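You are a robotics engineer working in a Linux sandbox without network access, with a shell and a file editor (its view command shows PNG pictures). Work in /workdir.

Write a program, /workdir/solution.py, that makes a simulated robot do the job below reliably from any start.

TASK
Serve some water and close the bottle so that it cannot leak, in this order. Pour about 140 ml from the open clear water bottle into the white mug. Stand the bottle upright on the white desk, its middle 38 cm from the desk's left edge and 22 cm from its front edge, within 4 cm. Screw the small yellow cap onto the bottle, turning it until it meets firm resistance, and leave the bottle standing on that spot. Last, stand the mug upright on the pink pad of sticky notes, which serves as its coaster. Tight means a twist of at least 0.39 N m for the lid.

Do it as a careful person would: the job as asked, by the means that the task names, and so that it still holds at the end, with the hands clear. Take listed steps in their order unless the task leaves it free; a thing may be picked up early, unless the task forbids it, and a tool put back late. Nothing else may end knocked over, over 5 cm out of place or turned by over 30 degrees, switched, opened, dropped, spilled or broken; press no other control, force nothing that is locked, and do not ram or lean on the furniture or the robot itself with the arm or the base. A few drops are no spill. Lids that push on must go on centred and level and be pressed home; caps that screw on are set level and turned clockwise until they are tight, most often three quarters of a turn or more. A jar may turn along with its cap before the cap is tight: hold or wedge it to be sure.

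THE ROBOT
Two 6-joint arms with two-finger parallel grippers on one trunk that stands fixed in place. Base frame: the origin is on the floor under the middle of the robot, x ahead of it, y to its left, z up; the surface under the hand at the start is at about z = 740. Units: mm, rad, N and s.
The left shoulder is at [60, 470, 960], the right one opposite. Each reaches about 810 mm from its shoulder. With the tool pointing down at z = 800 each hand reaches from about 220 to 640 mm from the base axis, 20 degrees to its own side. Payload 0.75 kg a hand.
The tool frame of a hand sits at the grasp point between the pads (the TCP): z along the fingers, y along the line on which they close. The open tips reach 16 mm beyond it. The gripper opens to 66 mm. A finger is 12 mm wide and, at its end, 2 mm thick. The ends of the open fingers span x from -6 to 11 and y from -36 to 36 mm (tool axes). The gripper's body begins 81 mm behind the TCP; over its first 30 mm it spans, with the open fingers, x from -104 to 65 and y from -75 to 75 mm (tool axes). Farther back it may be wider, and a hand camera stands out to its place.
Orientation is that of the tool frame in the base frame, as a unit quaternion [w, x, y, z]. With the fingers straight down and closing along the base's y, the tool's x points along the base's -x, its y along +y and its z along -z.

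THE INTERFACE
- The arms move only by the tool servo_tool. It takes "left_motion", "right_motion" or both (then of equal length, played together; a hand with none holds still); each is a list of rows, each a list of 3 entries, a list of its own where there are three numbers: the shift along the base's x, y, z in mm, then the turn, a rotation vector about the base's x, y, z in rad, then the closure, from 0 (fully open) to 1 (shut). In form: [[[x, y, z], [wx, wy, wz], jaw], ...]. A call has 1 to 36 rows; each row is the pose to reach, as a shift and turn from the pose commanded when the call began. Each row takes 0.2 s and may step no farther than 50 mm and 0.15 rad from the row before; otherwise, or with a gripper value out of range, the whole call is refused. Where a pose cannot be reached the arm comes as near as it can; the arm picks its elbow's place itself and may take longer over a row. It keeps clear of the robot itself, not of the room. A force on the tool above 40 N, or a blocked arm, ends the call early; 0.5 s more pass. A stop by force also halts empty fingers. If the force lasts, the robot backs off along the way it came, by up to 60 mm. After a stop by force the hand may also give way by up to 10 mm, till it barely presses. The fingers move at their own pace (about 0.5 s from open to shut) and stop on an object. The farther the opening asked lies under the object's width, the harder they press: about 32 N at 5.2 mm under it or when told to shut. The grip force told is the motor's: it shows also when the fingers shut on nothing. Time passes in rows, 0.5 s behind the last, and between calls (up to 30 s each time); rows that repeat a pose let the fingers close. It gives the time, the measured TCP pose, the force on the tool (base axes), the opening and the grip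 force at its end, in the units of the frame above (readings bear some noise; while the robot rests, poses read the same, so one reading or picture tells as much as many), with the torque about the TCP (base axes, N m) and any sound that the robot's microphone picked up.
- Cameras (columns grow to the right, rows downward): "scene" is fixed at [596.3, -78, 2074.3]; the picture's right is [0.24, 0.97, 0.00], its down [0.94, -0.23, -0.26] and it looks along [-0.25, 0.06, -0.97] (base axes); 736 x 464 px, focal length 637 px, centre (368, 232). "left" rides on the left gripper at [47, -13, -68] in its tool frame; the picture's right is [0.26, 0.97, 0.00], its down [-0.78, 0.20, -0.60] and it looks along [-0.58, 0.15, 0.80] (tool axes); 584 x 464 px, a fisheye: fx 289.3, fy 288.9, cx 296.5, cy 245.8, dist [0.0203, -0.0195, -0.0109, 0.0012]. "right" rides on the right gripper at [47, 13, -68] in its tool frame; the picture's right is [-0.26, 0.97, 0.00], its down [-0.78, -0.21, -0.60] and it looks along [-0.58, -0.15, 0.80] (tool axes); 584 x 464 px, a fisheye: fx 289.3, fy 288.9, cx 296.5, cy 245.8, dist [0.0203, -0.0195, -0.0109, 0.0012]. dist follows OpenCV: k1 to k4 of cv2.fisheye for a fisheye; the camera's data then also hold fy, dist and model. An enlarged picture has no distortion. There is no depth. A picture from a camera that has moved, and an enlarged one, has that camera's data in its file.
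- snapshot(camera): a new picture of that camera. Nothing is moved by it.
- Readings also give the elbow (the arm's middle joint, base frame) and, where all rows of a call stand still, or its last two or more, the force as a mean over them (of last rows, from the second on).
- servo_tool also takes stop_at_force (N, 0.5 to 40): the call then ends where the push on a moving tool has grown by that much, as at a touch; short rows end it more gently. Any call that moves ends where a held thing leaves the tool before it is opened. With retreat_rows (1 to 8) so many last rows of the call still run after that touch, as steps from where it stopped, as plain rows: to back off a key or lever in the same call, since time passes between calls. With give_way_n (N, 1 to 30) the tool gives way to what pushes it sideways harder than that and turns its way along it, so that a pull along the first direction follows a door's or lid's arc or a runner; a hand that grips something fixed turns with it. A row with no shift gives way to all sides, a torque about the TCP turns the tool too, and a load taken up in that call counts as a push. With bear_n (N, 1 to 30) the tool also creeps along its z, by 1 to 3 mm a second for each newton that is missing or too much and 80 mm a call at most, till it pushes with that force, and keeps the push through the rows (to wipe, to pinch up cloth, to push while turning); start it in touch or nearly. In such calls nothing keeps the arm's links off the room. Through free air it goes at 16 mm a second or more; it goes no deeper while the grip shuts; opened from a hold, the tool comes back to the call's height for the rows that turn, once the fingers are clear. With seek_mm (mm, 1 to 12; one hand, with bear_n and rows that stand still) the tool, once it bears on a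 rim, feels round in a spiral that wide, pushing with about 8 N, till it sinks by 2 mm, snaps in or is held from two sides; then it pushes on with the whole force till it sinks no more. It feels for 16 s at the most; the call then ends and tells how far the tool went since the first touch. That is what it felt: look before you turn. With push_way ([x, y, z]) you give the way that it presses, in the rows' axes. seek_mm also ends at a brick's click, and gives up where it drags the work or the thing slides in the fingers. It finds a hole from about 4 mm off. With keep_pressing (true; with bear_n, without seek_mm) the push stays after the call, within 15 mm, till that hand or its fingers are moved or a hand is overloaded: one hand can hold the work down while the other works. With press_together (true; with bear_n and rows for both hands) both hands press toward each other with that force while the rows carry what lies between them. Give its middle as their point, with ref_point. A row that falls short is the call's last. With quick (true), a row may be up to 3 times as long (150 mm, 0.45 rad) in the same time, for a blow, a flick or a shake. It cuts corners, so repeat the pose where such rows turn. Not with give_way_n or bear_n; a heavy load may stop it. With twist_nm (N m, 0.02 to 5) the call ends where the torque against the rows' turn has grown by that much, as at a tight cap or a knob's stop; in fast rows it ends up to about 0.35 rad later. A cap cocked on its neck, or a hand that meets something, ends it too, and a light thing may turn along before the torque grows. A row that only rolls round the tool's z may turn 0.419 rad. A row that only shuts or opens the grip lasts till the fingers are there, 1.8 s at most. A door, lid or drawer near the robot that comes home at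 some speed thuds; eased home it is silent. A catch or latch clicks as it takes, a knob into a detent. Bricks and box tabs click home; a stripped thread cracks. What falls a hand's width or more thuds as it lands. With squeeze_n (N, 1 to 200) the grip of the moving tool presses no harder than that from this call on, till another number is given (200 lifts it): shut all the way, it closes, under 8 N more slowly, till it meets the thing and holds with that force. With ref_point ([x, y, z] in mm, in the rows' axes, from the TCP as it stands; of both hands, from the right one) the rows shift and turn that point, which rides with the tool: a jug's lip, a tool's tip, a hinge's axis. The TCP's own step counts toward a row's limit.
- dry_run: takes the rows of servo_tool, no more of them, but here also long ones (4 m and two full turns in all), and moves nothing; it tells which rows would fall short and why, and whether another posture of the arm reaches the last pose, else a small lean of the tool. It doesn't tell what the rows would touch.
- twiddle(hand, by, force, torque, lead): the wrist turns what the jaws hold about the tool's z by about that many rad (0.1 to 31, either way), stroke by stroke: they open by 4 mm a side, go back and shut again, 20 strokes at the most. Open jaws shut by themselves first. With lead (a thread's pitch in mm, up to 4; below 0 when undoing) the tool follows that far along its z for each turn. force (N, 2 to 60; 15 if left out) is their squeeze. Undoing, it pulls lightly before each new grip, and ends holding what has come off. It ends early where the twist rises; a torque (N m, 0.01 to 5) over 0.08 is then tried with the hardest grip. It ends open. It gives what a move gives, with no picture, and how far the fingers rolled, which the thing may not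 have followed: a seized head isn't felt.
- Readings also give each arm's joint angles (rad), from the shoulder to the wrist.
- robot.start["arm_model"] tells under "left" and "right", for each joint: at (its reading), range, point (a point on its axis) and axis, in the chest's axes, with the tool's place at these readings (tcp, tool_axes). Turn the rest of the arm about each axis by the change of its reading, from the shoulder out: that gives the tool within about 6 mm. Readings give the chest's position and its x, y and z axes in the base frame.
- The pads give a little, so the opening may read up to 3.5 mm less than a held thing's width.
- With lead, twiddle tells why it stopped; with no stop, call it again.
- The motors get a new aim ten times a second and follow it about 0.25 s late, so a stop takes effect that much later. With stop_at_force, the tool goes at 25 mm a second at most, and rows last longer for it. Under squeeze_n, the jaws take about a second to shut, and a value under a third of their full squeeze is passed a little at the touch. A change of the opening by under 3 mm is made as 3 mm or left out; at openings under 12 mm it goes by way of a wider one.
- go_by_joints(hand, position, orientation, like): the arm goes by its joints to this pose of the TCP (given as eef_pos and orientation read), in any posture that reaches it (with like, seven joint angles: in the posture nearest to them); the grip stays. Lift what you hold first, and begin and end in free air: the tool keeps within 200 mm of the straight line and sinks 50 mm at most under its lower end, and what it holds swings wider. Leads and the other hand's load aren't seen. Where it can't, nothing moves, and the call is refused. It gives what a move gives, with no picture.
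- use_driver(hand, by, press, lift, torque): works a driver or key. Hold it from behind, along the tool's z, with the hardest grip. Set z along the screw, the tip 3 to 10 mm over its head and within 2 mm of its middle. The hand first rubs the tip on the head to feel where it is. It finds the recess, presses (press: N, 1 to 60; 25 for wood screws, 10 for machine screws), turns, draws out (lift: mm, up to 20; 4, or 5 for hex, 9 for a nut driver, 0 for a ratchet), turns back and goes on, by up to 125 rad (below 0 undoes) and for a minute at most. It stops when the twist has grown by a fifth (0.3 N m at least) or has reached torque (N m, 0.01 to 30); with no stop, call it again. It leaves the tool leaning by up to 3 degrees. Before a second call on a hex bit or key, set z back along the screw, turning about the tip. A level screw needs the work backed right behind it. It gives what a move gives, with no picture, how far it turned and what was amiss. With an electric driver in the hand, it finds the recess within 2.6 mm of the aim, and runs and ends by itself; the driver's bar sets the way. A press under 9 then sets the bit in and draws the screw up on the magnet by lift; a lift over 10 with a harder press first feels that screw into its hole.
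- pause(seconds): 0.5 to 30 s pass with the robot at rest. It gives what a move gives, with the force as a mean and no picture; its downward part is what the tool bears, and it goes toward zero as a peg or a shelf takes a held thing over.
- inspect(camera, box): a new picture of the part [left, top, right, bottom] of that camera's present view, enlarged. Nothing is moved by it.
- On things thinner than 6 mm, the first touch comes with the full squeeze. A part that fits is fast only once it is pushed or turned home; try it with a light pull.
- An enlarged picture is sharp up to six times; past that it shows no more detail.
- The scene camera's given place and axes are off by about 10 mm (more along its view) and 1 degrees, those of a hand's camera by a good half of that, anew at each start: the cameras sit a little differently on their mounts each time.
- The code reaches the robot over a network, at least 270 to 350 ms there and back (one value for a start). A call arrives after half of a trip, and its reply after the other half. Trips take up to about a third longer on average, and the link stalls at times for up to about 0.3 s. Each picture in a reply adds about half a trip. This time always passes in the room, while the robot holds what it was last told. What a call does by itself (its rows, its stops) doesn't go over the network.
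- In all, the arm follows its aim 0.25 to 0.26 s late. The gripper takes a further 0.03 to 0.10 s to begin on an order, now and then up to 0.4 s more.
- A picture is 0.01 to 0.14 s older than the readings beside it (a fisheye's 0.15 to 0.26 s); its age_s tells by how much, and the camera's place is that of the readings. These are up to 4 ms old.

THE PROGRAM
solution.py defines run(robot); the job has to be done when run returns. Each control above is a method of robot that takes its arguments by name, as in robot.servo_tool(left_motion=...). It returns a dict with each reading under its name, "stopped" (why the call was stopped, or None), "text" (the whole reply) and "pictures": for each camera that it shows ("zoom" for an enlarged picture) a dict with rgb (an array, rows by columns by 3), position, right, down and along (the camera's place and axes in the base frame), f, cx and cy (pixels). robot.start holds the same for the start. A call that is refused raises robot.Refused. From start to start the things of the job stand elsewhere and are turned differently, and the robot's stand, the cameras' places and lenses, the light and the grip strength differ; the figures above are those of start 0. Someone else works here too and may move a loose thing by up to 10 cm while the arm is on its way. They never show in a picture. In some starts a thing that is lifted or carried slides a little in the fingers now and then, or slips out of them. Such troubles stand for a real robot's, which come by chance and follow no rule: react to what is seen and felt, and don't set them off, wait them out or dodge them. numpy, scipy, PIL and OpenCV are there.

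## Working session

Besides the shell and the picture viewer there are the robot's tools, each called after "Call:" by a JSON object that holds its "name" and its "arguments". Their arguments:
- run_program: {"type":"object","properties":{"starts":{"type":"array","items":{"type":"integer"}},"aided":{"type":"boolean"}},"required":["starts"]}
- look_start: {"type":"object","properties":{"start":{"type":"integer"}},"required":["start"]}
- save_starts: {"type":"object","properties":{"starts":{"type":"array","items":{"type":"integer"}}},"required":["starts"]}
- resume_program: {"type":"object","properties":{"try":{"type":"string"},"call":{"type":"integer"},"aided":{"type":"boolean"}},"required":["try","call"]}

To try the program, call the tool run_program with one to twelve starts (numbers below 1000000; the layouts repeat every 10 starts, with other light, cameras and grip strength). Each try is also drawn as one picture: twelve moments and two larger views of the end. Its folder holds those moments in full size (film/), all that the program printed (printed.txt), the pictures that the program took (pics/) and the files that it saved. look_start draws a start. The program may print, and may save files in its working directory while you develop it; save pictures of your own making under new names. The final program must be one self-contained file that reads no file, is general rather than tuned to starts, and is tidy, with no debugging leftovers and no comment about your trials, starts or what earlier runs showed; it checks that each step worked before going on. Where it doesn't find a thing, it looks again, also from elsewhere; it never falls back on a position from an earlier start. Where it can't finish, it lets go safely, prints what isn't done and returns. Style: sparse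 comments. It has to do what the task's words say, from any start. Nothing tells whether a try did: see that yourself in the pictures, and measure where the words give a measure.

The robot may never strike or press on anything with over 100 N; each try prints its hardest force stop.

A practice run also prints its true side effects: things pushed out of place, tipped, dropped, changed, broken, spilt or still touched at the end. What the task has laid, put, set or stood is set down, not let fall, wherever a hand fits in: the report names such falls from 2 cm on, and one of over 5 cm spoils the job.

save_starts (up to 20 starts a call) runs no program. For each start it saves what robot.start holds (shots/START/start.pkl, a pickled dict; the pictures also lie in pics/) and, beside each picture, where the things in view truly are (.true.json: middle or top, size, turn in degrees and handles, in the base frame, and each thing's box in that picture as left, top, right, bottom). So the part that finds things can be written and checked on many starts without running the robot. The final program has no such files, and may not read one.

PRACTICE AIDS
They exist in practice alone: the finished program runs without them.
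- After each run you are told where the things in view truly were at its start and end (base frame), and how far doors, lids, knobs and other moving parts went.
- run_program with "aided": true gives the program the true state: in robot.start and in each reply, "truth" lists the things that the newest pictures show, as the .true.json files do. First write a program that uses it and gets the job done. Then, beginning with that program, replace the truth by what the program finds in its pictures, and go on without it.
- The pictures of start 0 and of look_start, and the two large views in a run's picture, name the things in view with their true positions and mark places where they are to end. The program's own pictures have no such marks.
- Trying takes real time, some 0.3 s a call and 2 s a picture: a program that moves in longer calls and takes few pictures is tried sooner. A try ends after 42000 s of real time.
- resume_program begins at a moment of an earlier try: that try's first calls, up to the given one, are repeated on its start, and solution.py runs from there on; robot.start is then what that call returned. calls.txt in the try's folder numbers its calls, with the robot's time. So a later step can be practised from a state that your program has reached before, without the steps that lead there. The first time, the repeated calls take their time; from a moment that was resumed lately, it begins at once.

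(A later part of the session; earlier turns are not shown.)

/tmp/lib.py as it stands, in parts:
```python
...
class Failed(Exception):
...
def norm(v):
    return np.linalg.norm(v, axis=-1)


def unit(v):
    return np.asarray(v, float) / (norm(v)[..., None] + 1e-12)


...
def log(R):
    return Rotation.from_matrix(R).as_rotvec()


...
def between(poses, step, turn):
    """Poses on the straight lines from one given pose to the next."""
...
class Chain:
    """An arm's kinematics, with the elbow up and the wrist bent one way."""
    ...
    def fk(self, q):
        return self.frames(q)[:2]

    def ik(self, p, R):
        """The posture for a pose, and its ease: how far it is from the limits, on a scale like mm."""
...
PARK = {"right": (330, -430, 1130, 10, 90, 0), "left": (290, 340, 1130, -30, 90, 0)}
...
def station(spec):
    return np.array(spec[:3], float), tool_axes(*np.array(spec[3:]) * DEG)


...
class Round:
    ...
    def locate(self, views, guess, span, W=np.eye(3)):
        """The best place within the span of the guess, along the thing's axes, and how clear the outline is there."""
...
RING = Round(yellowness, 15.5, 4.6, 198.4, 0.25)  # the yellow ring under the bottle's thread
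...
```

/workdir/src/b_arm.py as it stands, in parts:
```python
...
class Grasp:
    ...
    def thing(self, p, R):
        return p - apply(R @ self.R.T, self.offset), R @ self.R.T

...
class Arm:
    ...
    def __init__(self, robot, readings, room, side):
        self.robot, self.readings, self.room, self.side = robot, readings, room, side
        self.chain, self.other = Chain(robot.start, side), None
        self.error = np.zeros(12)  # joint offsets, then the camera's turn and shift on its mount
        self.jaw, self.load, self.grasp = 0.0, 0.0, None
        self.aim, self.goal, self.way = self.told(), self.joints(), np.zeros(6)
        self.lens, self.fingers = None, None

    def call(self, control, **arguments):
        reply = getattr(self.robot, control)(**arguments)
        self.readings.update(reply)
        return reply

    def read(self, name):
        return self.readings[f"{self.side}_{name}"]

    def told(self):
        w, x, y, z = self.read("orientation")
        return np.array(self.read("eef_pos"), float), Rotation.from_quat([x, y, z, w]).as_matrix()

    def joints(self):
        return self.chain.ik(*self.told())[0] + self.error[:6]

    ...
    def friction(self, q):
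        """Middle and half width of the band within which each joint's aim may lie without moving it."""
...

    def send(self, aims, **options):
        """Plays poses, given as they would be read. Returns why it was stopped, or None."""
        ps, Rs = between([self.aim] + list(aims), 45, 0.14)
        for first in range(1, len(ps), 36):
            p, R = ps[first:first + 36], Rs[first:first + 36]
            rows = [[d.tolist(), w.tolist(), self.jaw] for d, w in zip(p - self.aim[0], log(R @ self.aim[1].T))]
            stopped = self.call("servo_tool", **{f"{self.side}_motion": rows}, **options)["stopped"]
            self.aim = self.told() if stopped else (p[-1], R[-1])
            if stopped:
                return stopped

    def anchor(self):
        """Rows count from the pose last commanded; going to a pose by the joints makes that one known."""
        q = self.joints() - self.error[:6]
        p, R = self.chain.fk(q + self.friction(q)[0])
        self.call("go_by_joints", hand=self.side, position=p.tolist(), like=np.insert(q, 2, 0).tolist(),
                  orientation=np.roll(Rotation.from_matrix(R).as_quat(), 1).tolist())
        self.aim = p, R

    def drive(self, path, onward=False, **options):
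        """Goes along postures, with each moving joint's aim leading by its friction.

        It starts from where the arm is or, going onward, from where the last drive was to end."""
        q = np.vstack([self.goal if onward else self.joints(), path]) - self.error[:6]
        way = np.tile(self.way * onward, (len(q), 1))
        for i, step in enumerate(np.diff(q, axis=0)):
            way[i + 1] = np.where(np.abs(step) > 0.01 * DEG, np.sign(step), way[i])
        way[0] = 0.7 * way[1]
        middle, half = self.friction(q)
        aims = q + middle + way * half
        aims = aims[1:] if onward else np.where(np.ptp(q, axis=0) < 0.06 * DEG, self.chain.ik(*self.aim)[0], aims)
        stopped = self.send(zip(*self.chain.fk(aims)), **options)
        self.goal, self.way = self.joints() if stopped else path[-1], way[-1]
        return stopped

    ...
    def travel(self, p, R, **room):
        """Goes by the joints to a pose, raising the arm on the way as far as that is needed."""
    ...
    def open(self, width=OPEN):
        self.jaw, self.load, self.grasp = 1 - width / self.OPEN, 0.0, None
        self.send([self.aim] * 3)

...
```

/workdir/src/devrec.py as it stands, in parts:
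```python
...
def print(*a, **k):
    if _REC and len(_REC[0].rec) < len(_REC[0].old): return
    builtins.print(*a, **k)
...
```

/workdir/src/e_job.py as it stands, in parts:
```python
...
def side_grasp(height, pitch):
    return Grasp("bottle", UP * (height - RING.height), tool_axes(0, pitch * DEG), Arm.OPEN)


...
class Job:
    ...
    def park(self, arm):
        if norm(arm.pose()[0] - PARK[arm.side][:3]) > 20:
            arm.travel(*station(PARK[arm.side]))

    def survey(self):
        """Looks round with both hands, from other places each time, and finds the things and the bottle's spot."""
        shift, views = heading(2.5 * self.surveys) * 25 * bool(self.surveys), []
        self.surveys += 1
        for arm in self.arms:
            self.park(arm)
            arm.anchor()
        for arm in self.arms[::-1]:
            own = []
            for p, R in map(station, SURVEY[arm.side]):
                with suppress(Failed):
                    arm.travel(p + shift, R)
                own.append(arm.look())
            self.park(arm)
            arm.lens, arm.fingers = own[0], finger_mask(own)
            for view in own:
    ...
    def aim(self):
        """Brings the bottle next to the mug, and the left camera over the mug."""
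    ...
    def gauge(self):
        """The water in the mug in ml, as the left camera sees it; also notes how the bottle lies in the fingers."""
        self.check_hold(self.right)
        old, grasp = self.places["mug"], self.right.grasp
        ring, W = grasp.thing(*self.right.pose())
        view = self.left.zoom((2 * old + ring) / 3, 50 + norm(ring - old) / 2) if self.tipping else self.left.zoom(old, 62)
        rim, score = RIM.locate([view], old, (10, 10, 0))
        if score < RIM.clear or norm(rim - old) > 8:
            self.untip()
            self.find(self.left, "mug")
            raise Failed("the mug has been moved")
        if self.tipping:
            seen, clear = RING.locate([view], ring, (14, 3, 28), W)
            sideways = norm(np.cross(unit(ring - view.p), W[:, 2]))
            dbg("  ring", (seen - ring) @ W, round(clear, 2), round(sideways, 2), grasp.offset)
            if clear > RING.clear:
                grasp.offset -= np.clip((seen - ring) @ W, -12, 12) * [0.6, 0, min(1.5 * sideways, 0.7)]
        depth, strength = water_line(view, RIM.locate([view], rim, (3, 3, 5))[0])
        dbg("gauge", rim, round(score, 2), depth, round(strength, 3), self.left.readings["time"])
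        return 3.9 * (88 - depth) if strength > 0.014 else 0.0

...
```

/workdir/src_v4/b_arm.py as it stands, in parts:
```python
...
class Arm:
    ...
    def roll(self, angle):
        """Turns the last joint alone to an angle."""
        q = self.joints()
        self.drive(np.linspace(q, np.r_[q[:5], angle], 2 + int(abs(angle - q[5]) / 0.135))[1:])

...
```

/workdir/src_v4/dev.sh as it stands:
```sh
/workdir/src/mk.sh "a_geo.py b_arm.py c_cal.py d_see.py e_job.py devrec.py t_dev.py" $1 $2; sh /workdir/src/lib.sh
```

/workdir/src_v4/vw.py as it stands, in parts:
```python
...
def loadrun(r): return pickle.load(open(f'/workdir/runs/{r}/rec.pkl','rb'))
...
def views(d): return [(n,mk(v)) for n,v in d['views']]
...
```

```bash
cd /workdir && python3 - <<'E'
import re
p='src/b_arm.py'; s=open(p).read()
old=s[s.index('    def send(self, aims'):s.index('    def drive(self')]
new='''    def resting(self):
        """The aim under which the arm stays where it is without pressing."""
        q = self.joints() - self.error[:6]
        return self.chain.fk(q + self.friction(q)[0])

    def send(self, aims, **options):
        """Plays poses, given as they would be read. Returns why it was stopped, or None."""
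        ps, Rs = between([self.aim] + list(aims), 45, 0.14)
        for first in range(1, len(ps), 36):
            p, R = ps[first:first + 36], Rs[first:first + 36]
            rows = [[d.tolist(), w.tolist(), self.jaw] for d, w in zip(p - self.aim[0], log(R @ self.aim[1].T))]
            reply = self.call("servo_tool", **{f"{self.side}_motion": rows}, **options)
            self.aim = p[-1], R[-1]
            if reply["stopped"]:
                for arm in (self, self.other):
                    arm.aim, arm.adrift = arm.resting(), True
                return reply["stopped"]
            if "out of reach" in reply["text"]:
                self.aim, self.adrift = self.resting(), True
                raise Failed(f"the {self.side} hand fell short")

    def anchor(self):
        """Rows count from the pose last commanded; going to a pose by the joints makes that one known."""
        p, R = self.resting()
        with suppress(self.robot.Refused):
            self.call("go_by_joints", hand=self.side, position=p.tolist(), like=self.read("joint angles"),
                      orientation=np.roll(Rotation.from_matrix(R).as_quat(), 1).tolist())
            self.aim, self.adrift = (p, R), False

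'''
s=s.replace(old,new)
s=s.replace('''        q = self.joints() - self.error[:6]
        self.send([self.chain.fk(q + self.friction(q)[0])] * 2)
''','''        self.send([self.resting()] * 2)
''')
s=s.replace('''        self.aim, self.goal, self.way = self.told(), self.joints(), np.zeros(6)
''','''        self.aim, self.adrift = self.told(), True  # the pose last commanded, and whether it is only a guess
        self.goal, self.way = self.joints(), np.zeros(6)
''')
open(p,'w').write(s)
p='src/e_job.py'; s=open(p).read()
s=s.replace('''            arm.travel(*station(PARK[arm.side]))

''','''            arm.travel(*station(PARK[arm.side]))
        if arm.adrift:
            arm.anchor()

''',1)
s=s.replace('''            self.park(arm)
            arm.anchor()
''','''            self.park(arm)
''')
s=s.replace("RING.locate([view], ring, (14, 3, 28), W)","RING.locate([view], ring, (14, 0, 28), W)")
s=s.replace("min(1.5 * sideways, 0.7)]","min(2 * sideways ** 2, 0.7)]")
open(p,'w').write(s)
E
grep -n "resting\|adrift" src/*.py; sh src/dev.sh; cat > /tmp/r1.py <<'E'
import sys; sys.path.insert(0,'/workdir/src')
from vw import *
# re-evaluate ring tracking with fixed y on recorded zooms
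for run,a,b in (('022_start21',61,120),('022_start26',63,118),('021_start20',60,125)):
    d=loadrun(run); V=dict((n,v) for n,v in views(d)); ch=Chain(d['start'],'right'); err=d['err']['right']
    pitch=15 if run=='022_start26' else 20
    g=side_grasp(80,pitch); out=[]
    for n in range(a,b+1):
        if n not in V or V[n].dist is not None or V[n].side!='left': continue
        r=[x[2] for x in d['rec'][:n] if 'right_eef_pos' in x[2]][-1]
        w,x,y,z=r['right_orientation']; p,R=ch.fk(ch.ik(np.array(r['right_eef_pos']),Rotation.from_quat([x,y,z,w]).as_matrix())[0]+err[:6])
        ring,W=g.thing(p,R); view=V[n]
        seen,clear=RING.locate([view],ring,(14,0,28),W); sw=norm(np.cross(unit(ring-view.p),W[:,2]))
        if clear>RING.clear: g.offset-=np.clip((seen-ring)@W,-12,12)*[0.6,0,min(2*sw**2,0.7)]
        out.append(f"{n}:{sw:.2f},{clear:.2f},{((seen-ring)@W)[2]:.0f}->{g.offset[0]:.0f},{g.offset[2]:.0f}")
    print(run,'  '.join(out))
E
python3 /tmp/r1.py
```

```text
src/b_arm.py:91:        self.aim, self.adrift = self.told(), True  # the pose last commanded, and whether it is only a guess
src/b_arm.py:190:    def resting(self):
src/b_arm.py:205:                    arm.aim, arm.adrift = arm.resting(), True
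src/b_arm.py:208:                self.aim, self.adrift = self.resting(), True
src/b_arm.py:213:        p, R = self.resting()
src/b_arm.py:217:            self.aim, self.adrift = (p, R), False
src/b_arm.py:291:        self.send([self.resting()] * 2)
src/e_job.py:59:        if arm.adrift:
022_start21 61:0.33,0.44,17->1,-121  63:0.21,0.32,6->2,-122  65:0.09,0.51,9->2,-122  67:0.02,0.36,21->2,-122  69:0.10,0.48,-29->1,-122  71:0.20,0.48,-28->2,-121  73:0.28,0.46,-11->2,-119  75:0.36,0.47,-9->3,-116  77:0.41,0.50,-4->3,-115  79:0.43,0.50,-1->3,-115  81:0.46,0.51,-0->3,-115  83:0.47,0.51,-1->2,-114  85:0.50,0.50,0->2,-114  87:0.53,0.51,0->3,-115  89:0.54,0.51,0->3,-115  91:0.56,0.52,1->3,-115  93:0.58,0.51,-0->2,-115  95:0.62,0.50,1->2,-116  97:0.64,0.52,1->2,-116  99:0.65,0.50,-1->2,-115  101:0.65,0.50,0->2,-116  103:0.66,0.49,-0->2,-115  105:0.68,0.49,0->2,-116  107:0.69,0.50,0->3,-116  109:0.71,0.49,-0->2,-116  111:0.72,0.50,0->2,-116  113:0.72,0.50,-0->2,-115  115:0.72,0.51,1->3,-116  117:0.73,0.50,-0->2,-116  120:0.50,0.49,-3->2,-114
022_start26 63:0.47,0.52,6->0,-121  65:0.34,0.45,9->0,-123  67:0.23,0.41,13->0,-124  69:0.12,0.55,1->0,-124  71:0.01,0.51,2->-0,-124  73:0.08,0.52,-25->1,-124  75:0.17,0.49,-22->-0,-124  77:0.24,0.45,-10->0,-122  79:0.28,0.48,-12->-0,-120  81:0.33,0.47,-10->-1,-118  83:0.37,0.50,-4->-0,-117  85:0.39,0.50,-4->0,-116  87:0.40,0.52,0->0,-116  89:0.44,0.51,-2->0,-115  91:0.45,0.51,-1->0,-115  93:0.48,0.51,0->0,-115  95:0.49,0.51,-0->0,-115  97:0.52,0.53,1->-0,-115  99:0.55,0.51,-0->0,-115  101:0.55,0.49,-0->0,-115  103:0.58,0.51,0->0,-115  105:0.58,0.51,1->0,-115  107:0.60,0.52,-0->0,-115  109:0.61,0.52,0->0,-116  111:0.62,0.51,0->0,-116  113:0.63,0.51,0->0,-116  115:0.63,0.51,-0->0,-116  118:0.36,0.50,-1->0,-115
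021_start20 63:0.40,0.45,-19->-1,-115  65:0.26,0.44,-9->-2,-113  67:0.15,0.51,-24->-2,-113  69:0.07,0.60,-31->-2,-113  71:0.10,0.49,-25->-2,-112  73:0.20,0.40,6->-2,-113  75:0.29,0.51,-8->-2,-112  77:0.34,0.51,-9->-2,-109  79:0.39,0.52,-7->-3,-107  81:0.43,0.53,-7->-3,-105  83:0.45,0.53,-5->-2,-103  85:0.48,0.53,-3->-2,-101  87:0.51,0.54,-3->-2,-99  89:0.53,0.51,-0->-2,-99  91:0.55,0.51,-0->-2,-99  93:0.57,0.51,-1->-2,-98  95:0.58,0.50,-0->-2,-98  97:0.59,0.51,-1->-3,-98  99:0.62,0.50,-0->-2,-98  101:0.63,0.50,-0->-2,-98  103:0.65,0.51,-0->-2,-98  105:0.67,0.51,-0->-2,-97  107:0.68,0.50,1->-2,-98  109:0.69,0.50,-1->-2,-98  111:0.68,0.50,-0->-2,-98  113:0.68,0.49,-0->-2,-97  116:0.43,0.53,3->-2,-98
```

Call:
{"name": "run_program", "arguments": {"starts": [22,23,24,27,28,29], "aided": true}}

```text
start 22: the program ran to its end; ended at 676 s after 348 calls; force stops 0; side effects: spilled 118 ml or g; something was spilt; picture: runs/023_start22/film.png
truly, at the start (base frame, mm): water bottle middle [581.0, -142.0, 846.0], turned 95.0 degrees; mug middle [359.0, -26.0, 787.0], turned 159.0 degrees; white desk top top [580.0, -600.0, 740.0], turned -90.0 degrees; sticky notes middle [398.0, 156.0, 745.0], turned 32.0 degrees; wax heater lid middle [346.0, -344.0, 847.0], turned -90.0 degrees; lid middle [300.0, -190.0, 746.0], turned -90.0 degrees; wax heater middle [346.0, -344.0, 783.0], turned -90.0 degrees; heater dial middle [312.0, -432.0, 786.0], turned to 0.0 degrees (shut 0.0, open 240.0); wax heater cord middle [431.0, -358.0, 747.0]; wax heater plug middle [507.0, -347.0, 760.0], turned -72.0 degrees
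truly, at the end (base frame, mm): water bottle middle [443.0, -130.0, 846.0], turned 90.0 degrees; mug middle [392.0, 161.0, 797.0], turned 132.0 degrees; white desk top top [580.0, -600.0, 740.0], turned -90.0 degrees; sticky notes middle [398.0, 156.0, 745.0], turned 32.0 degrees; wax heater lid middle [346.0, -344.0, 847.0], turned -90.0 degrees; heater dial middle [312.0, -432.0, 786.0], turned to 0.0 degrees (shut 0.0, open 240.0); lid middle [443.0, -130.0, 950.0], turned -129.0 degrees; wax heater middle [346.0, -344.0, 783.0], turned -90.0 degrees; wax heater cord middle [431.0, -358.0, 747.0]; wax heater plug middle [507.0, -347.0, 760.0], turned -72.0 degrees; bag of terminals middle [397.0, -686.0, 787.0], turned -90.0 degrees
truly, parts that move: heater dial turns from 0 (shut) to 240 (open) degrees: 0 at the start, 0 to 0 on the way, 0 at the end; carton flap turns from 0 (shut) to 170 (open) degrees: 26.9 at the start, 26.9 to 26.9 on the way, 26.9 at the end
2 [ 0.87 -1.01 31.01] [-0.15  0.19 -0.4 ] [4.1, 3.2, 5.4]
[238] lowered 23 [ 0.77 -1.37 22.12] [-0.13  0.21 -0.38] [2.7, 2.8, 4.9]
[239] lowered 14 [ 0.47 -1.63 13.94] [-0.11  0.23 -0.21] [1.9, 3.5, 5.8]
[240] lowered 5 [ 0.05 -1.78  3.86] [-0.09  0.26 -0.18] [1.9, 1.7, 5.5]
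[241] lowered -4 [ 0.27 -1.34 -2.44] [0.01 0.14 0.05] [1.5, 2.1, 12.4]
[242] lowered -13 [ 2.5   1.02 -3.47] [ 0.59 -0.36 -0.05] [-11.7, -13.8, 25.9]
[252] look right cap [ 299.76 -188.68  745.89] [0.17 0.93 0.  ] 0.89 False
[254] look right cap [ 299.67 -188.81  745.89] [-0.1  -0.13  0.  ] 0.84 False
[259] took cap 30.7 [ 0.8   0.97 -1.28] 69.48656558968885 -1.0
[263] look left bottle [ 436.18 -131.9   937.82] [2.8  2.36 0.  ] 0.71 True
[265] look left bottle [ 435.94 -130.73  938.66] [-0.67  2.54  0.84] 0.62 True
[272] took bottle 55.9 [2.44 0.68 0.25] -78.28664303457265 -0.25881904510252074
[276] align [-2.36  0.44 -2.52] 0.87 [1.32 0.36 0.  ] 0.46
[282] seated [0. 0. 0.] [ 1.81  1.03 -0.44]
[284] turn 60 0.03 None [-0.22 -0.13  0.69] [-0.24, 0.2, -0.12] 55.9
[285] turn 120 0.02 None [-1.23  0.    0.78] [0.21, -0.07, 0.11] 55.9
[286] turn 180 0.07 None [-0.09  0.87  0.76] [-0.14, 0.08, 0.0] 55.9
[287] turn 240 0.07 None [-0.62  0.88  0.76] [0.12, -0.1, 0.11] 55.9
[288] turn 254 -0.27 stopped in row 5 (right hand): the torque grew by the amount asked; the commanded pose is now the measured one [-0.48  0.94  0.57] [-0.09, -0.06, -0.03] 55.9
[289] turn 258 0.51 None [-0.64  0.73  0.93] [0.19, 0.02, -0.28] 55.9
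[290] turn 262 0.58 None [-0.69  0.5   1.31] [0.25, -0.03, -0.32] 55.9
[290] == letting go of the bottle 548.2
[306] find bottle [ 440.95 -131.59  938.66] 0.6746722440250584
[307] == standing the mug on the pad 589.7
[309] look left mug [366.62  54.03 833.42] [-0.36  0.3   0.  ] 0.9 False
[311] look left mug [366.2   53.98 833.42] [-0.43 -0.05  0.  ] 0.63 False
[316] took mug 4.5 [ 0.04  0.12 -3.43] -80.0 -1.0
[319] pad None [396.   154.   748.42]
[328] lowered 33 [-0.69  0.32 33.42] [ 0.01  0.22 -0.28] [3.2, -0.2, 3.1]
[329] lowered 24 [-0.4  -0.04 23.52] [ 0.02  0.22 -0.26] [3.0, -0.6, 3.1]
[330] lowered 15 [-0.5   0.19 13.93] [ 0.02  0.21 -0.25] [2.6, -0.9, 2.8]
[331] lowered 6 [-0.71  0.32  5.33] [ 0.03  0.21 -0.24] [2.0, -1.8, 2.3]
[332] lowered -3 [ 0.7  -0.35  1.02] [-0.17 -0.08 -0.39] [0.7, -1.0, 7.3]
[336] look left mug [402.83 145.8  843.42] [1.36 0.63 0.  ] 0.6 False
[337] == clearing the hands 646.7
[347] find bottle [ 440.79 -131.43  938.58] 0.6931731680692252
Done.

start 23: the program ran to its end; ended at 430 s after 217 calls; force stops 0; side effects: none; picture: runs/023_start23/film.png
truly, at the start (base frame, mm): water bottle middle [596.0, -137.0, 846.0], turned -10.0 degrees; mug middle [346.0, 20.0, 787.0], turned -109.0 degrees; sticky notes middle [448.0, 153.0, 745.0], turned 92.0 degrees; wax heater lid middle [346.0, -344.0, 847.0], turned -90.0 degrees; lid middle [300.0, -190.0, 746.0], turned -90.0 degrees; wax heater middle [346.0, -344.0, 783.0], turned -90.0 degrees; heater dial middle [312.0, -432.0, 786.0], turned to 0.0 degrees (shut 0.0, open 240.0); wax heater cord middle [431.0, -358.0, 747.0]; wax heater plug middle [507.0, -347.0, 760.0], turned -72.0 degrees; mouse middle [608.0, -276.0, 761.0], turned -82.0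 degrees; round mouse mat middle [575.0, -323.0, 741.0], turned -90.0 degrees; mouse cord middle [630.0, -236.0, 752.0]
truly, at the end (base frame, mm): water bottle middle [421.0, -130.0, 846.0], turned 0.0 degrees; mug middle [437.0, 137.0, 797.0], turned -116.0 degrees; sticky notes middle [448.0, 153.0, 745.0], turned 92.0 degrees; wax heater lid middle [346.0, -344.0, 847.0], turned -90.0 degrees; heater dial middle [312.0, -432.0, 786.0], turned to 0.0 degrees (shut 0.0, open 240.0); lid middle [421.0, -130.0, 950.0], turned 146.0 degrees; wax heater middle [346.0, -344.0, 783.0], turned -90.0 degrees; wax heater cord middle [431.0, -358.0, 747.0]; wax heater plug middle [507.0, -347.0, 760.0], turned -72.0 degrees; bag of terminals middle [397.0, -686.0, 787.0], turned -90.0 degrees
truly, parts that move: heater dial turns from 0 (shut) to 240 (open) degrees: 0 at the start, 0 to 0 on the way, 0 at the end; carton flap turns from 0 (shut) to 170 (open) degrees: 26.9 at the start, 26.9 to 26.9 on the way, 26.9 at the end
.9]
[126] lowered -5 [ 0.9   0.62 -4.03] [-0.1  -0.26  0.02] [-5.3, -7.4, 7.8]
[127] lowered -14 [ 3.13  2.84 -4.61] [ 0.37 -1.35 -0.05] [-5.9, -10.2, 13.9]
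[131] look right bottle [ 433.01 -130.8   939.64] [11.89  3.   -1.16] 0.73 True
[131] == closing the bottle 234.2
[133] look right cap [ 299.83 -191.51  748.08] [-1.    0.74  0.  ] 0.87 False
[135] look right cap [ 299.24 -192.32  748.08] [-0.58 -0.81  0.  ] 0.88 False
[138] took cap 30.7 [ 1.12  1.77 -0.9 ] 69.07355457467757 -1.0
[142] look left bottle [ 424.71 -132.1   941.96] [3.77 0.47 1.16] 0.67 True
[144] look left bottle [ 424.43 -132.33  942.04] [-0.13 -0.78  1.24] 0.63 True
[148] took bottle 56.2 [ 1.03 -0.29 -0.38] -79.07806036072046 -0.25881904510252074
[152] align [ 0.12  0.6  -3.28] 0.84 [-1.76 -3.16  0.  ] 0.42
[158] seated [0. 0. 0.] [ 0.85 -0.15 -4.12]
[160] turn 60 0.06 None [-0.95  0.92  1.18] [0.02, -0.07, -0.16] 55.6
[161] turn 120 0.07 None [-1.22  1.21  0.76] [-0.29, 0.01, -0.22] 55.6
[162] turn 180 0.06 None [-0.31  0.65  0.77] [-0.13, -0.04, -0.06] 55.6
[163] turn 240 0.1 None [ 0.28 -0.19  0.38] [0.17, -0.18, -0.01] 55.6
[164] turn 254 -0.42 stopped in row 5 (right hand): the torque grew by the amount asked; the commanded pose is now the measured one [-0.11  0.2   0.3 ] [-0.39, -0.05, 0.11] 55.4
[165] turn 258 0.46 None [0.01 0.16 0.56] [-0.13, 0.17, -0.41] 55.6
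[166] turn 262 0.51 None [-0.18  0.62  0.82] [-0.18, 0.19, -0.48] 55.4
[167] turn 266 0.55 None [-0.26  0.59  0.88] [-0.01, 0.07, -0.46] 55.4
[168] turn 270 0.62 None [-0.25  0.44  1.15] [-0.08, 0.16, -0.47] 55.4
[168] == letting go of the bottle 323.6
[184] find bottle [ 421.03 -133.42  941.1 ] 0.7932137380475583
[185] == standing the mug on the pad 365.0
[187] look left mug [356.03  33.97 836.58] [0.32 1.4  0.  ] 0.9 False
[189] look left mug [355.94  34.2  836.58] [-0.09  0.22  0.  ] 0.65 False
[192] took mug 3.9 [-0.45  0.2   0.06] -40.0 -1.0
[195] pad [450.  148.  750.9] [452.  146.  750.9]
[197] lowered 29 [-0.24  1.77 28.18] [0.23 0.08 0.21] [2.4, -3.1, 2.4]
[198] lowered 20 [-0.82  0.19 18.98] [0.24 0.08 0.24] [2.6, -2.1, 2.2]
[199] lowered 11 [-1.27  0.41 10.09] [0.25 0.07 0.28] [3.5, -1.2, 2.1]
[200] lowered 2 [-0.92  0.24  1.2 ] [0.26 0.06 0.31] [4.3, -0.9, 3.3]
[201] lowered -7 [ 0.31 -0.23  0.86] [-0.11 -0.3   0.32] [5.5, -1.5, 16.2]
[205] look left mug [449.62 148.73 845.9 ] [-1.92  2.26  0.  ] 0.61 False
[206] == clearing the hands 401.0
[216] find bottle [ 421.29 -133.26  940.54] 0.810586235739968
Done.

start 24: the program ran to its end; ended at 443 s after 215 calls; force stops 0; side effects: none; picture: runs/023_start24/film.png
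truly, at the start (base frame, mm): water bottle middle [606.0, -20.0, 846.0], turned 177.0 degrees; mug middle [388.0, 100.0, 787.0], turned -126.0 degrees; white desk top top [580.0, -500.0, 740.0], turned -90.0 degrees; sticky notes middle [330.0, 268.0, 745.0], turned 102.0 degrees; bag of terminals middle [397.0, -586.0, 787.0], turned -90.0 degrees; clear zip bag middle [377.0, -792.0, 749.0], its own corners [[275.0, -718.0, 744.0], [263.0, -837.0, 741.0], [468.0, -881.0, 740.0], [479.0, -764.0, 779.0]], 74% lying open; stiff cable offcut middle [320.0, -975.0, 769.0], turned -90.0 degrees; lid middle [300.0, -90.0, 746.0], turned -90.0 degrees; right alt key middle [633.0, -684.0, 764.0], slid to -0.0 (shut 0.0, open 3.0); right fn key middle [634.0, -706.0, 764.0], slid to -0.0 (shut 0.0, open 3.0); menu key middle [634.0, -728.0, 764.0], slid to -0.0 (shut 0.0, open 3.0); right ctrl key middle [634.0, -751.0, 764.0], slid to -0.0 (shut 0.0, open 3.0); space key middle [632.0, -617.0, 764.0], slid to -0.0 (shut 0.0, open 3.0); left arrow key middle [635.0, -777.0, 764.0], slid to -0.0 (shut 0.0, open 3.0); dot key middle [651.0, -685.0, 764.0], slid to -0.0 (shut 0.0, open 3.0); slash key middle [652.0, -703.0, 764.0], slid to -0.0 (shut 0.0, open 3.0)
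truly, at the end (base frame, mm): water bottle middle [404.0, -43.0, 846.0], turned 168.0 degrees; mug middle [322.0, 256.0, 797.0], turned -120.0 degrees; white desk top top [580.0, -500.0, 740.0], turned -90.0 degrees; sticky notes middle [330.0, 268.0, 745.0], turned 102.0 degrees; wax heater lid middle [346.0, -244.0, 847.0], turned -90.0 degrees; heater dial middle [312.0, -332.0, 786.0], turned to 0.0 degrees (shut 0.0, open 240.0); bag of terminals middle [397.0, -586.0, 787.0], turned -90.0 degrees; wax heater middle [346.0, -244.0, 783.0], turned -90.0 degrees; wax heater cord middle [431.0, -258.0, 747.0]; lid middle [404.0, -43.0, 950.0], turned -178.0 degrees; wax heater plug middle [507.0, -247.0, 760.0], turned -72.0 degrees
truly, parts that move: right alt key slides from 0 (shut) to 3 (open) mm: -0 at the start, -0 to -0 on the way, -0 at the end; right fn key slides from 0 (shut) to 3 (open) mm: -0 at the start, -0 to -0 on the way, -0 at the end; menu key slides from 0 (shut) to 3 (open) mm: -0 at the start, -0 to -0 on the way, -0 at the end; right ctrl key slides from 0 (shut) to 3 (open) mm: -0 at the start, -0 to -0 on the way, -0 at the end; space key slides from 0 (shut) to 3 (open) mm: -0 at the start, -0 to -0 on the way, -0 at the end; left arrow key slides from 0 (shut) to 3 (open) mm: -0 at the start, -0 to -0 on the way, -0 at the end; dot key slides from 0 (shut) to 3 (open) mm: -0 at the start, -0 to -0 on the way, -0 at the end; slash key slides from 0 (shut) to 3 (open) mm: -0 at the start, -0 to -0 on the way, -0 at the end
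04  0.14] [-5.2, -12.4, 5.9]
[119] lowered 33 [-1.02  1.39 35.26] [ 0.5  -0.04  0.26] [-3.9, -8.6, 5.7]
[120] lowered 24 [-0.3   0.42 25.51] [ 0.24 -0.08  0.21] [-5.6, -12.7, 6.1]
[121] lowered 15 [-0.38  0.88 16.84] [ 0.31 -0.16  0.12] [-4.9, -10.6, 6.8]
[122] lowered 6 [-0.65  0.13  7.48] [ 0.23 -0.11  0.18] [-4.5, -10.8, 6.3]
[123] lowered -3 [-0.43  0.39 -1.39] [ 0.23 -0.13  0.17] [-4.7, -12.4, 7.2]
[124] lowered -12 [ 1.23  2.13 -1.89] [ 0.39 -1.01  0.28] [-5.4, -12.2, 12.5]
[128] look right bottle [408.62 -44.96 941.15] [0.09 1.25 1.6 ] 0.7 True
[128] == closing the bottle 233.5
[130] look right cap [302.97 -89.5  746.91] [0.56 1.34 0.  ] 0.82 False
[132] look right cap [302.78 -89.35 746.91] [-0.19  0.14  0.  ] 0.87 False
[135] took cap 31.0 [2.57 1.63 1.18] -22.591515875692203 -0.994521895368273
[139] look left bottle [415.37 -46.44 936.55] [ 6.92 -1.48 -3.  ] 0.71 True
[141] look left bottle [408.16 -46.15 938.95] [-0.48  0.89 -0.6 ] 0.66 True
[146] took bottle 55.0 [ 0.94  0.14 -0.2 ] -0.915273303471014 -0.25881904510252074
[149] align [-1.92  1.4   2.08] 0.84 [-1.32  2.84  0.  ] 0.44
[155] seated [0. 0. 0.] [ 0.7  -1.82  1.51]
[157] turn 60 0.05 None [-1.18  0.41  0.63] [0.28, -0.16, 0.18] 54.8
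[158] turn 120 0.11 None [-0.79  1.71  0.69] [0.19, -0.2, 0.11] 54.8
[159] turn 180 0.06 None [-0.48  1.02  0.5 ] [0.2, -0.11, 0.27] 54.8
[160] turn 200 0.05 None [-0.27  0.85  0.35] [0.25, -0.05, 0.13] 54.8
[166] turn 260 0.53 None [-1.54  0.49  1.15] [0.04, -0.11, -0.33] 54.6
[167] turn 264 0.57 None [-1.68  1.08  1.59] [0.04, 0.05, -0.35] 54.6
[167] == letting go of the bottle 336.7
[181] find bottle [406.26 -43.75 938.69] 0.8150560657183329
[182] == standing the mug on the pad 376.4
[184] look left mug [403.19 113.3  835.86] [0.46 0.55 0.  ] 0.85 False
[186] look left mug [403.42 113.36 835.86] [0.23 0.06 0.  ] 0.58 False
[190] took mug 4.4 [-0.83  0.52 -2.03] -50.0 -1.0
[193] pad [334.   266.   749.65] [334.   266.   749.65]
[195] lowered 29 [-1.46  1.96 27.74] [ 0.38  0.49 -0.14] [0.7, -1.2, 2.9]
[196] lowered 20 [-1.41  1.64 19.15] [ 0.25  0.41 -0.  ] [1.8, -0.7, 3.2]
[197] lowered 11 [-0.57  1.12 10.14] [0.23 0.3  0.17] [1.3, -2.2, 3.6]
[198] lowered 2 [0.29 1.31 2.56] [ 0.03 -0.01  0.2 ] [1.6, -0.8, 6.1]
[199] lowered -7 [1.72 1.57 0.7 ] [-0.22 -0.41  0.21] [-2.0, 2.4, 27.2]
[203] look left mug [335.34 269.88 844.65] [-0.22  2.47  0.  ] 0.57 False
[204] == clearing the hands 414.1
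[214] find bottle [406.   -43.75 938.65] 0.8103076815605164
Done.

start 27: the program ran to its end; ended at 457 s after 225 calls; force stops 0; side effects: none; picture: runs/023_start27/film.png
truly, at the start (base frame, mm): water bottle middle [561.0, -19.0, 846.0], turned 86.0 degrees; mug middle [332.0, 101.0, 787.0], turned -97.0 degrees; white desk top top [580.0, -550.0, 740.0], turned -90.0 degrees; sticky notes middle [498.0, 224.0, 745.0], turned -134.0 degrees; wax heater lid middle [346.0, -294.0, 847.0], turned -90.0 degrees; lid middle [300.0, -140.0, 746.0], turned -90.0 degrees; wax heater middle [346.0, -294.0, 783.0], turned -90.0 degrees; heater dial middle [312.0, -382.0, 786.0], turned to 0.0 degrees (shut 0.0, open 240.0); wax heater cord middle [431.0, -308.0, 747.0]; wax heater plug middle [506.0, -297.0, 760.0], turned -72.0 degrees; mouse middle [608.0, -226.0, 761.0], turned -82.0 degrees; round mouse mat middle [575.0, -273.0, 741.0], turned -90.0 degrees; mouse cord middle [630.0, -186.0, 752.0]; silver striped mouse middle [615.0, -303.0, 761.0], turned -76.0 degrees
truly, at the end (base frame, mm): water bottle middle [408.0, -70.0, 846.0], turned 31.0 degrees; mug middle [486.0, 215.0, 797.0], turned -140.0 degrees; white desk top top [580.0, -550.0, 740.0], turned -90.0 degrees; sticky notes middle [498.0, 224.0, 745.0], turned -134.0 degrees; wax heater lid middle [346.0, -294.0, 847.0], turned -90.0 degrees; heater dial middle [312.0, -382.0, 786.0], turned to 0.0 degrees (shut 0.0, open 240.0); wax heater middle [346.0, -294.0, 783.0], turned -90.0 degrees; lid middle [408.0, -70.0, 950.0], turned 125.0 degrees; bag of terminals middle [397.0, -636.0, 787.0], turned -90.0 degrees; wax heater cord middle [431.0, -308.0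, 747.0]; wax heater plug middle [506.0, -297.0, 760.0], turned -72.0 degrees
truly, parts that move: heater dial turns from 0 (shut) to 240 (open) degrees: 0 at the start, 0 to 0 on the way, 0 at the end; carton flap turns from 0 (shut) to 170 (open) degrees: 26.9 at the start, 26.9 to 26.9 on the way, 26.9 at the end
 the bottle 204.1
[122] lowered 41 [ 0.96 -0.17 41.36] [ 0.06 -0.34  0.01] [-8.1, -15.9, 5.7]
[123] lowered 32 [ 0.78 -0.52 32.57] [ 0.05 -0.31 -0.14] [-7.0, -16.7, 5.9]
[124] lowered 23 [ 0.8  -0.47 23.69] [ 0.15 -0.21 -0.23] [-6.6, -13.7, 5.4]
[125] lowered 14 [ 0.62 -1.21 14.59] [ 0.04 -0.32 -0.3 ] [-6.5, -18.0, 6.2]
[126] lowered 5 [ 0.61 -0.56  5.72] [ 0.04 -0.3  -0.29] [-7.5, -16.9, 6.1]
[127] lowered -4 [ 1.09 -0.31 -0.44] [ 0.04 -0.39 -0.12] [-8.7, -18.3, 9.1]
[128] lowered -13 [ 2.48  2.63 -0.7 ] [ 0.02 -1.07  0.26] [-9.2, -19.3, 15.9]
[132] look right bottle [428.43 -77.71 940.67] [ 6.95 -2.78 -0.16] 0.87 True
[132] == closing the bottle 229.9
[134] look right cap [ 301.88 -137.75  747.69] [0.08 0.93 0.  ] 0.88 False
[136] look right cap [ 301.49 -138.69  747.69] [-0.38 -0.94  0.  ] 0.88 False
[142] took cap 31.1 [ 0.96  0.1  -0.94] 73.878462244794 -1.0
[146] look left bottle [439.73 -81.72 936.59] [17.66 -7.79 -4.24] 0.74 True
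[148] look left bottle [439.6  -82.6  938.27] [ 16.54 -10.41  -2.56] 0.77 True
[154] took bottle 54.5 [-0.04  0.75 -0.5 ] -31.350169260846986 -0.13917310096006547
[158] align [ 0.04  0.36 -0.68] 0.84 [-1.6 -1.4  0. ] 0.46
[164] seated [0. 0. 0.] [ 1.04  0.93 -1.29]
[166] turn 60 0.06 None [0.23 0.72 0.82] [0.05, 0.23, -0.13] 54.3
[167] turn 115 0.03 None [-0.81 -0.1   0.66] [-0.03, -0.05, 0.09] 54.3
[172] turn 175 0.07 None [-2.56  0.92  1.01] [0.06, -0.41, 0.12] 54.3
[173] turn 230 0.1 None [-3.22  1.11  1.65] [0.23, 0.22, -0.13] 54.3
[178] turn 290 0.6 None [-4.7   3.51  1.43] [0.01, 0.0, -0.57] 52.2
[178] == letting go of the bottle 348.9
[192] find bottle [407.84 -68.14 941.65] 0.8213515387641059
[193] == standing the mug on the pad 392.3
[195] look left mug [334.59 121.74 836.5 ] [-0.56  0.54  0.  ] 0.86 False
[197] look left mug [334.68 121.61 836.5 ] [ 0.09 -0.14  0.  ] 0.57 False
[200] took mug 4.6 [-0.88  1.03 -2.48] -20.0 -1.0
[203] pad [498.   228.   750.93] [496.   226.   750.93]
[205] lowered 29 [ 0.61  1.18 28.16] [ 0.13 -0.14 -0.17] [2.9, -2.8, 1.7]
[206] lowered 20 [ 0.53  1.05 19.57] [ 0.18 -0.04 -0.19] [3.6, -1.4, 2.0]
[207] lowered 11 [-0.14  1.11  9.96] [ 0.18 -0.04 -0.2 ] [1.8, -0.3, 1.5]
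[208] lowered 2 [0.48 0.47 2.46] [ 0.06 -0.23 -0.22] [4.7, -2.1, 4.1]
[209] lowered -7 [ 2.18 -0.04  1.05] [-0.17 -0.63 -0.22] [-2.5, 3.2, 10.1]
[213] look left mug [498.33 227.96 845.93] [-0.06  0.77  0.  ] 0.53 False
[214] == clearing the hands 426.5
[224] find bottle [408.08 -67.9  941.09] 0.8169371240279253
Done.

start 28: the program ran to its end; ended at 290 s after 170 calls; force stops 0; side effects: spilled 201 ml or g; water bottle is still touched; water bottle/cap is still touched; something was spilt; picture: runs/023_start28/film.png
truly, at the start (base frame, mm): water bottle middle [611.0, -23.0, 846.0], turned 84.0 degrees; mug middle [368.0, 129.0, 787.0], turned -1.0 degrees; white desk top top [630.0, -500.0, 740.0], turned -90.0 degrees; sticky notes middle [452.0, 261.0, 745.0], turned -134.0 degrees; wax heater lid middle [396.0, -244.0, 847.0], turned -90.0 degrees; lid middle [350.0, -90.0, 746.0], turned -90.0 degrees; wax heater middle [396.0, -244.0, 783.0], turned -90.0 degrees; heater dial middle [362.0, -332.0, 786.0], turned to 0.0 degrees (shut 0.0, open 240.0); wax heater cord middle [481.0, -258.0, 747.0]
truly, at the end (base frame, mm): water bottle middle [472.0, -40.0, 847.0], turned 68.0 degrees; mug middle [368.0, 129.0, 787.0], turned -1.0 degrees; white desk top top [630.0, -500.0, 740.0], turned -90.0 degrees; sticky notes middle [452.0, 261.0, 745.0], turned -134.0 degrees; lid middle [470.0, -18.0, 967.0], turned 29.0 degrees; screw middle [578.0, 105.0, 742.0], turned -83.0 degrees; screw middle [592.0, 101.0, 742.0], turned -100.0 degrees; wax heater lid middle [396.0, -244.0, 847.0], turned -90.0 degrees; screw middle [613.0, 98.0, 742.0], turned -95.0 degrees; screw middle [603.0, 110.0, 742.0], turned -88.0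 degrees; wax heater middle [396.0, -244.0, 783.0], turned -90.0 degrees; screw middle [625.0, 107.0, 742.0], turned -80.0 degrees; screw middle [637.0, 95.0, 742.0], turned -70.0 degrees; wax heater cord middle [481.0, -258.0, 747.0]; wax heater plug middle [557.0, -247.0, 760.0], turned -72.0 degrees; mouse middle [658.0, -176.0, 761.0], turned -82.0 degrees
truly, parts that move: heater dial turns from 0 (shut) to 240 (open) degrees: 0 at the start, 0 to 0 on the way, 0 at the end; carton flap turns from 0 (shut) to 170 (open) degrees: 26.9 at the start, 26.9 to 26.9 on the way, 26.9 at the end
27] gauge [346.44 130.57 837.5 ] 0.86 85.0 0.025 207.6
[127] tilt 103.9 11.7 [-0.14  0.7   5.93]
[129]   ring [  5.2  -0.  -25.4] 0.11 0.78 [   3.46    0.   -115.78]
[129] gauge [346.76 130.25 837.5 ] 0.87 87.0 0.002 209.2
[129] tilt 104.9 11.7 [-0.16  1.19  8.48]
[131]   ring [  5.16  -0.   -26.16] 0.11 0.79 [   3.46    0.   -115.78]
[131] gauge [347.   130.17 837.5 ] 0.87 84.5 0.026 211.0
[131] tilt 105.9 13.65 [-0.08  0.46  7.54]
[133]   ring [  3.16  -0.   -25.84] 0.12 0.8 [   3.46    0.   -115.78]
[133] gauge [346.76 130.21 837.5 ] 0.86 87.5 0.016 212.7
[133] tilt 106.9 13.65 [-0.25  1.5   7.52]
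[135]   ring [ -1.     0.   -27.16] 0.12 0.81 [   3.46    0.   -115.78]
[135] gauge [346.76 130.21 837.5 ] 0.86 84.0 0.028 214.4
[135] tilt 107.9 15.6 [-0.22  1.01  7.51]
[137]   ring [  2.6    0.   -27.56] 0.11 0.83 [   3.46    0.   -115.78]
[137] gauge [346.76 130.21 837.5 ] 0.86 84.0 0.029 216.1
[137] tilt 108.9 15.6 [-0.37  0.99  6.81]
[140]   ring [ 12.    0.  -19.4] 0.07 0.67 [   3.46    0.   -115.78]
[140] gauge [346.76 130.21 837.5 ] 0.89 83.0 0.063 220.8
The mug holds about 20 ml.
[141] == standing the bottle 225.7
[144] lowered 43 [ 1.03  3.39 52.36] [-0.12 -1.25  0.61] [-7.2, -12.4, 9.6]
[145] lowered 34 [ 4.85  3.06 51.55] [ 0.59 -2.01  0.05] [-6.3, -11.4, 12.1]
[149] look right bottle [468.34 -35.78 943.48] [12.11  4.69  2.4 ] 0.56 True
[149] == closing the bottle 241.8
[151] look right cap [348.79 -85.88 747.68] [0.04 2.31 0.  ] 0.83 False
[153] look right cap [349.7  -86.06 747.68] [ 0.91 -0.18  0.  ] 0.83 False
[157] took cap 31.0 [-0.22  0.79  0.96] -27.098302940553342 -0.9271838545667872
[161] look left bottle [469.18 -34.04 942.32] [13.18  2.44  1.24] 0.69 True
[163] look left bottle [469.07 -51.62 940.32] [ -0.09 -15.02  -0.76] 0.95 True
[167] took bottle 55.2 [0.91 0.31 1.18] -91.9796994052814 -0.25881904510252074
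[170] align [-4.04  1.24 -6.36] 0.83 [2.16 2.   0.  ] 0.48
Trouble while closing the bottle: the cap has slid in the fingers
[170] == closing the bottle 289.7
Trouble while closing the bottle: there is no room to carry the cap
[170] == closing the bottle 289.7
Trouble while closing the bottle: there is no room to carry the cap
[170] == closing the bottle 289.7
Trouble while closing the bottle: there is no room to carry the cap
[170] == closing the bottle 289.7
Trouble while closing the bottle: there is no room to carry the cap
Not done: closing the bottle, letting go of the bottle, standing the mug on the pad, clearing the hands

start 29: the program ran to its end; ended at 334 s after 174 calls; force stops 1, the hardest at 40 N; side effects: water bottle is still touched; water bottle/cap is still touched; picture: runs/023_start29/film.png
truly, at the start (base frame, mm): water bottle middle [624.0, -82.0, 846.0], turned -151.0 degrees; mug middle [553.0, 161.0, 787.0], turned 31.0 degrees; white desk top top [630.0, -550.0, 740.0], turned -90.0 degrees; sticky notes middle [367.0, 155.0, 745.0], turned -21.0 degrees; wax heater lid middle [396.0, -294.0, 847.0], turned -90.0 degrees; lid middle [350.0, -140.0, 746.0], turned -90.0 degrees; wax heater middle [396.0, -294.0, 783.0], turned -90.0 degrees; heater dial middle [362.0, -382.0, 786.0], turned to 0.0 degrees (shut 0.0, open 240.0); wax heater cord middle [481.0, -308.0, 747.0]; wax heater plug middle [556.0, -297.0, 760.0], turned -72.0 degrees
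truly, at the end (base frame, mm): water bottle middle [457.0, -95.0, 847.0], turned -165.0 degrees; mug middle [491.0, 69.0, 787.0], turned 28.0 degrees; white desk top top [630.0, -550.0, 740.0], turned -90.0 degrees; sticky notes middle [367.0, 155.0, 745.0], turned -21.0 degrees; lid middle [455.0, -96.0, 963.0], turned 90.0 degrees; wax heater lid middle [396.0, -294.0, 847.0], turned -90.0 degrees; screw middle [578.0, 55.0, 742.0], turned -83.0 degrees; wax heater middle [396.0, -294.0, 783.0], turned -90.0 degrees; screw middle [592.0, 51.0, 742.0], turned -100.0 degrees; screw middle [613.0, 48.0, 742.0], turned -95.0 degrees; screw middle [603.0, 60.0, 742.0], turned -88.0 degrees; wax heater cord middle [481.0, -308.0, 747.0]; wax heater plug middle [556.0, -297.0, 760.0], turned -72.0 degrees; screw middle [625.0, 57.0, 742.0], turned -80.0 degrees; screw middle [637.0, 45.0, 742.0], turned -70.0 degrees; mouse middle [658.0, -226.0, 761.0], turned -82.0 degrees
truly, parts that move: heater dial turns from 0 (shut) to 240 (open) degrees: 0 at the start, 0 to 0 on the way, 0 at the end; carton flap turns from 0 (shut) to 170 (open) degrees: 26.9 at the start, 26.9 to 26.9 on the way, 26.9 at the end
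] gauge [478.71  55.57 835.18] 0.95 62.5 0.063 235.5
[128] tilt 92.7 99.45 [-0.45  0.09  1.42]
[130]   ring [-0.24  0.    0.44] 0.55 0.71 [  -0.31    0.   -114.26]
[130] gauge [478.79  56.53 835.18] 0.95 56.5 0.062 237.3
[130] tilt 93.2 122.85 [-0.5   0.73  2.38]
[132]   ring [-0.16 -0.    0.08] 0.55 0.71 [  -0.17    0.   -114.57]
[132] gauge [478.79  56.69 835.18] 0.95 52.5 0.07 239.1
[132] tilt 93.5 138.45 [-0.3   0.39  2.83]
[135]   ring [-0.    0.    1.76] 0.57 0.46 [  -0.07    0.   -114.63]
[135] gauge [478.55  55.73 835.18] 0.92 53.0 0.078 244.0
The mug holds about 136 ml.
[136] == standing the bottle 248.9
[139] lowered 43 [-0.3   0.13 43.47] [ 0.02 -0.12 -0.17] [-7.6, -12.7, 5.4]
[140] lowered 34 [-0.23  0.13 36.  ] [ 0.12 -0.09 -0.1 ] [-8.0, -13.0, 5.8]
[141] lowered 25 [-0.38  0.13 26.02] [0.15 0.11 0.05] [-7.2, -12.6, 5.9]
[142] lowered 16 [ 0.21 -0.05 16.55] [-0.28 -0.21 -0.1 ] [-7.0, -12.6, 6.0]
[143] lowered 7 [-0.44 -0.35  8.37] [-0.09 -0.26  0.04] [-6.5, -11.0, 7.4]
[144] lowered -2 [ 0.23  0.46 -0.99] [-0.08 -0.25  0.04] [-7.6, -12.3, 7.4]
[145] lowered -11 [ 2.2   2.09 -1.82] [ 0.19 -1.21  0.11] [-9.0, -14.3, 12.7]
[149] look right bottle [468.61 -93.94 940.24] [10.48  0.2   0.16] 0.72 True
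[149] == closing the bottle 274.3
[151] look right cap [ 353.45 -140.22  746.23] [0.65 0.96 0.  ] 0.85 False
[153] look right cap [ 353.23 -140.26  746.23] [-0.22 -0.04  0.  ] 0.86 False
[156] took cap 30.9 [ 0.37 -2.09 -1.38] -21.683093956420823 -0.994521895368273
[160] look left bottle [461.13 -97.12 939.4 ] [ 2.85 -4.29 -0.68] 0.7 True
[162] look left bottle [ 471.53 -101.93  937.68] [14.39 -6.68 -2.4 ] 0.97 True
[165] took bottle 55.9 [-0.08 -0.34  0.99] -29.71555463544101 -0.13917310096006547
[168] align [-2.52  0.36  2.52] 0.85 [ 1.44 -0.44  0.  ] 0.51
Trouble while closing the bottle: stopped in row 5 (right hand): the force on the tool passed its limit at 40 N (the readings are from after the stop); the commanded pose is now the measured one
[174] == closing the bottle 333.3
Trouble while closing the bottle: there is no room to carry the cap
[174] == closing the bottle 333.3
Trouble while closing the bottle: there is no room to carry the cap
[174] == closing the bottle 333.3
Trouble while closing the bottle: there is no room to carry the cap
[174] == closing the bottle 333.3
Trouble while closing the bottle: there is no room to carry the cap
Not done: closing the bottle, letting go of the bottle, standing the mug on the pad, clearing the hands
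```

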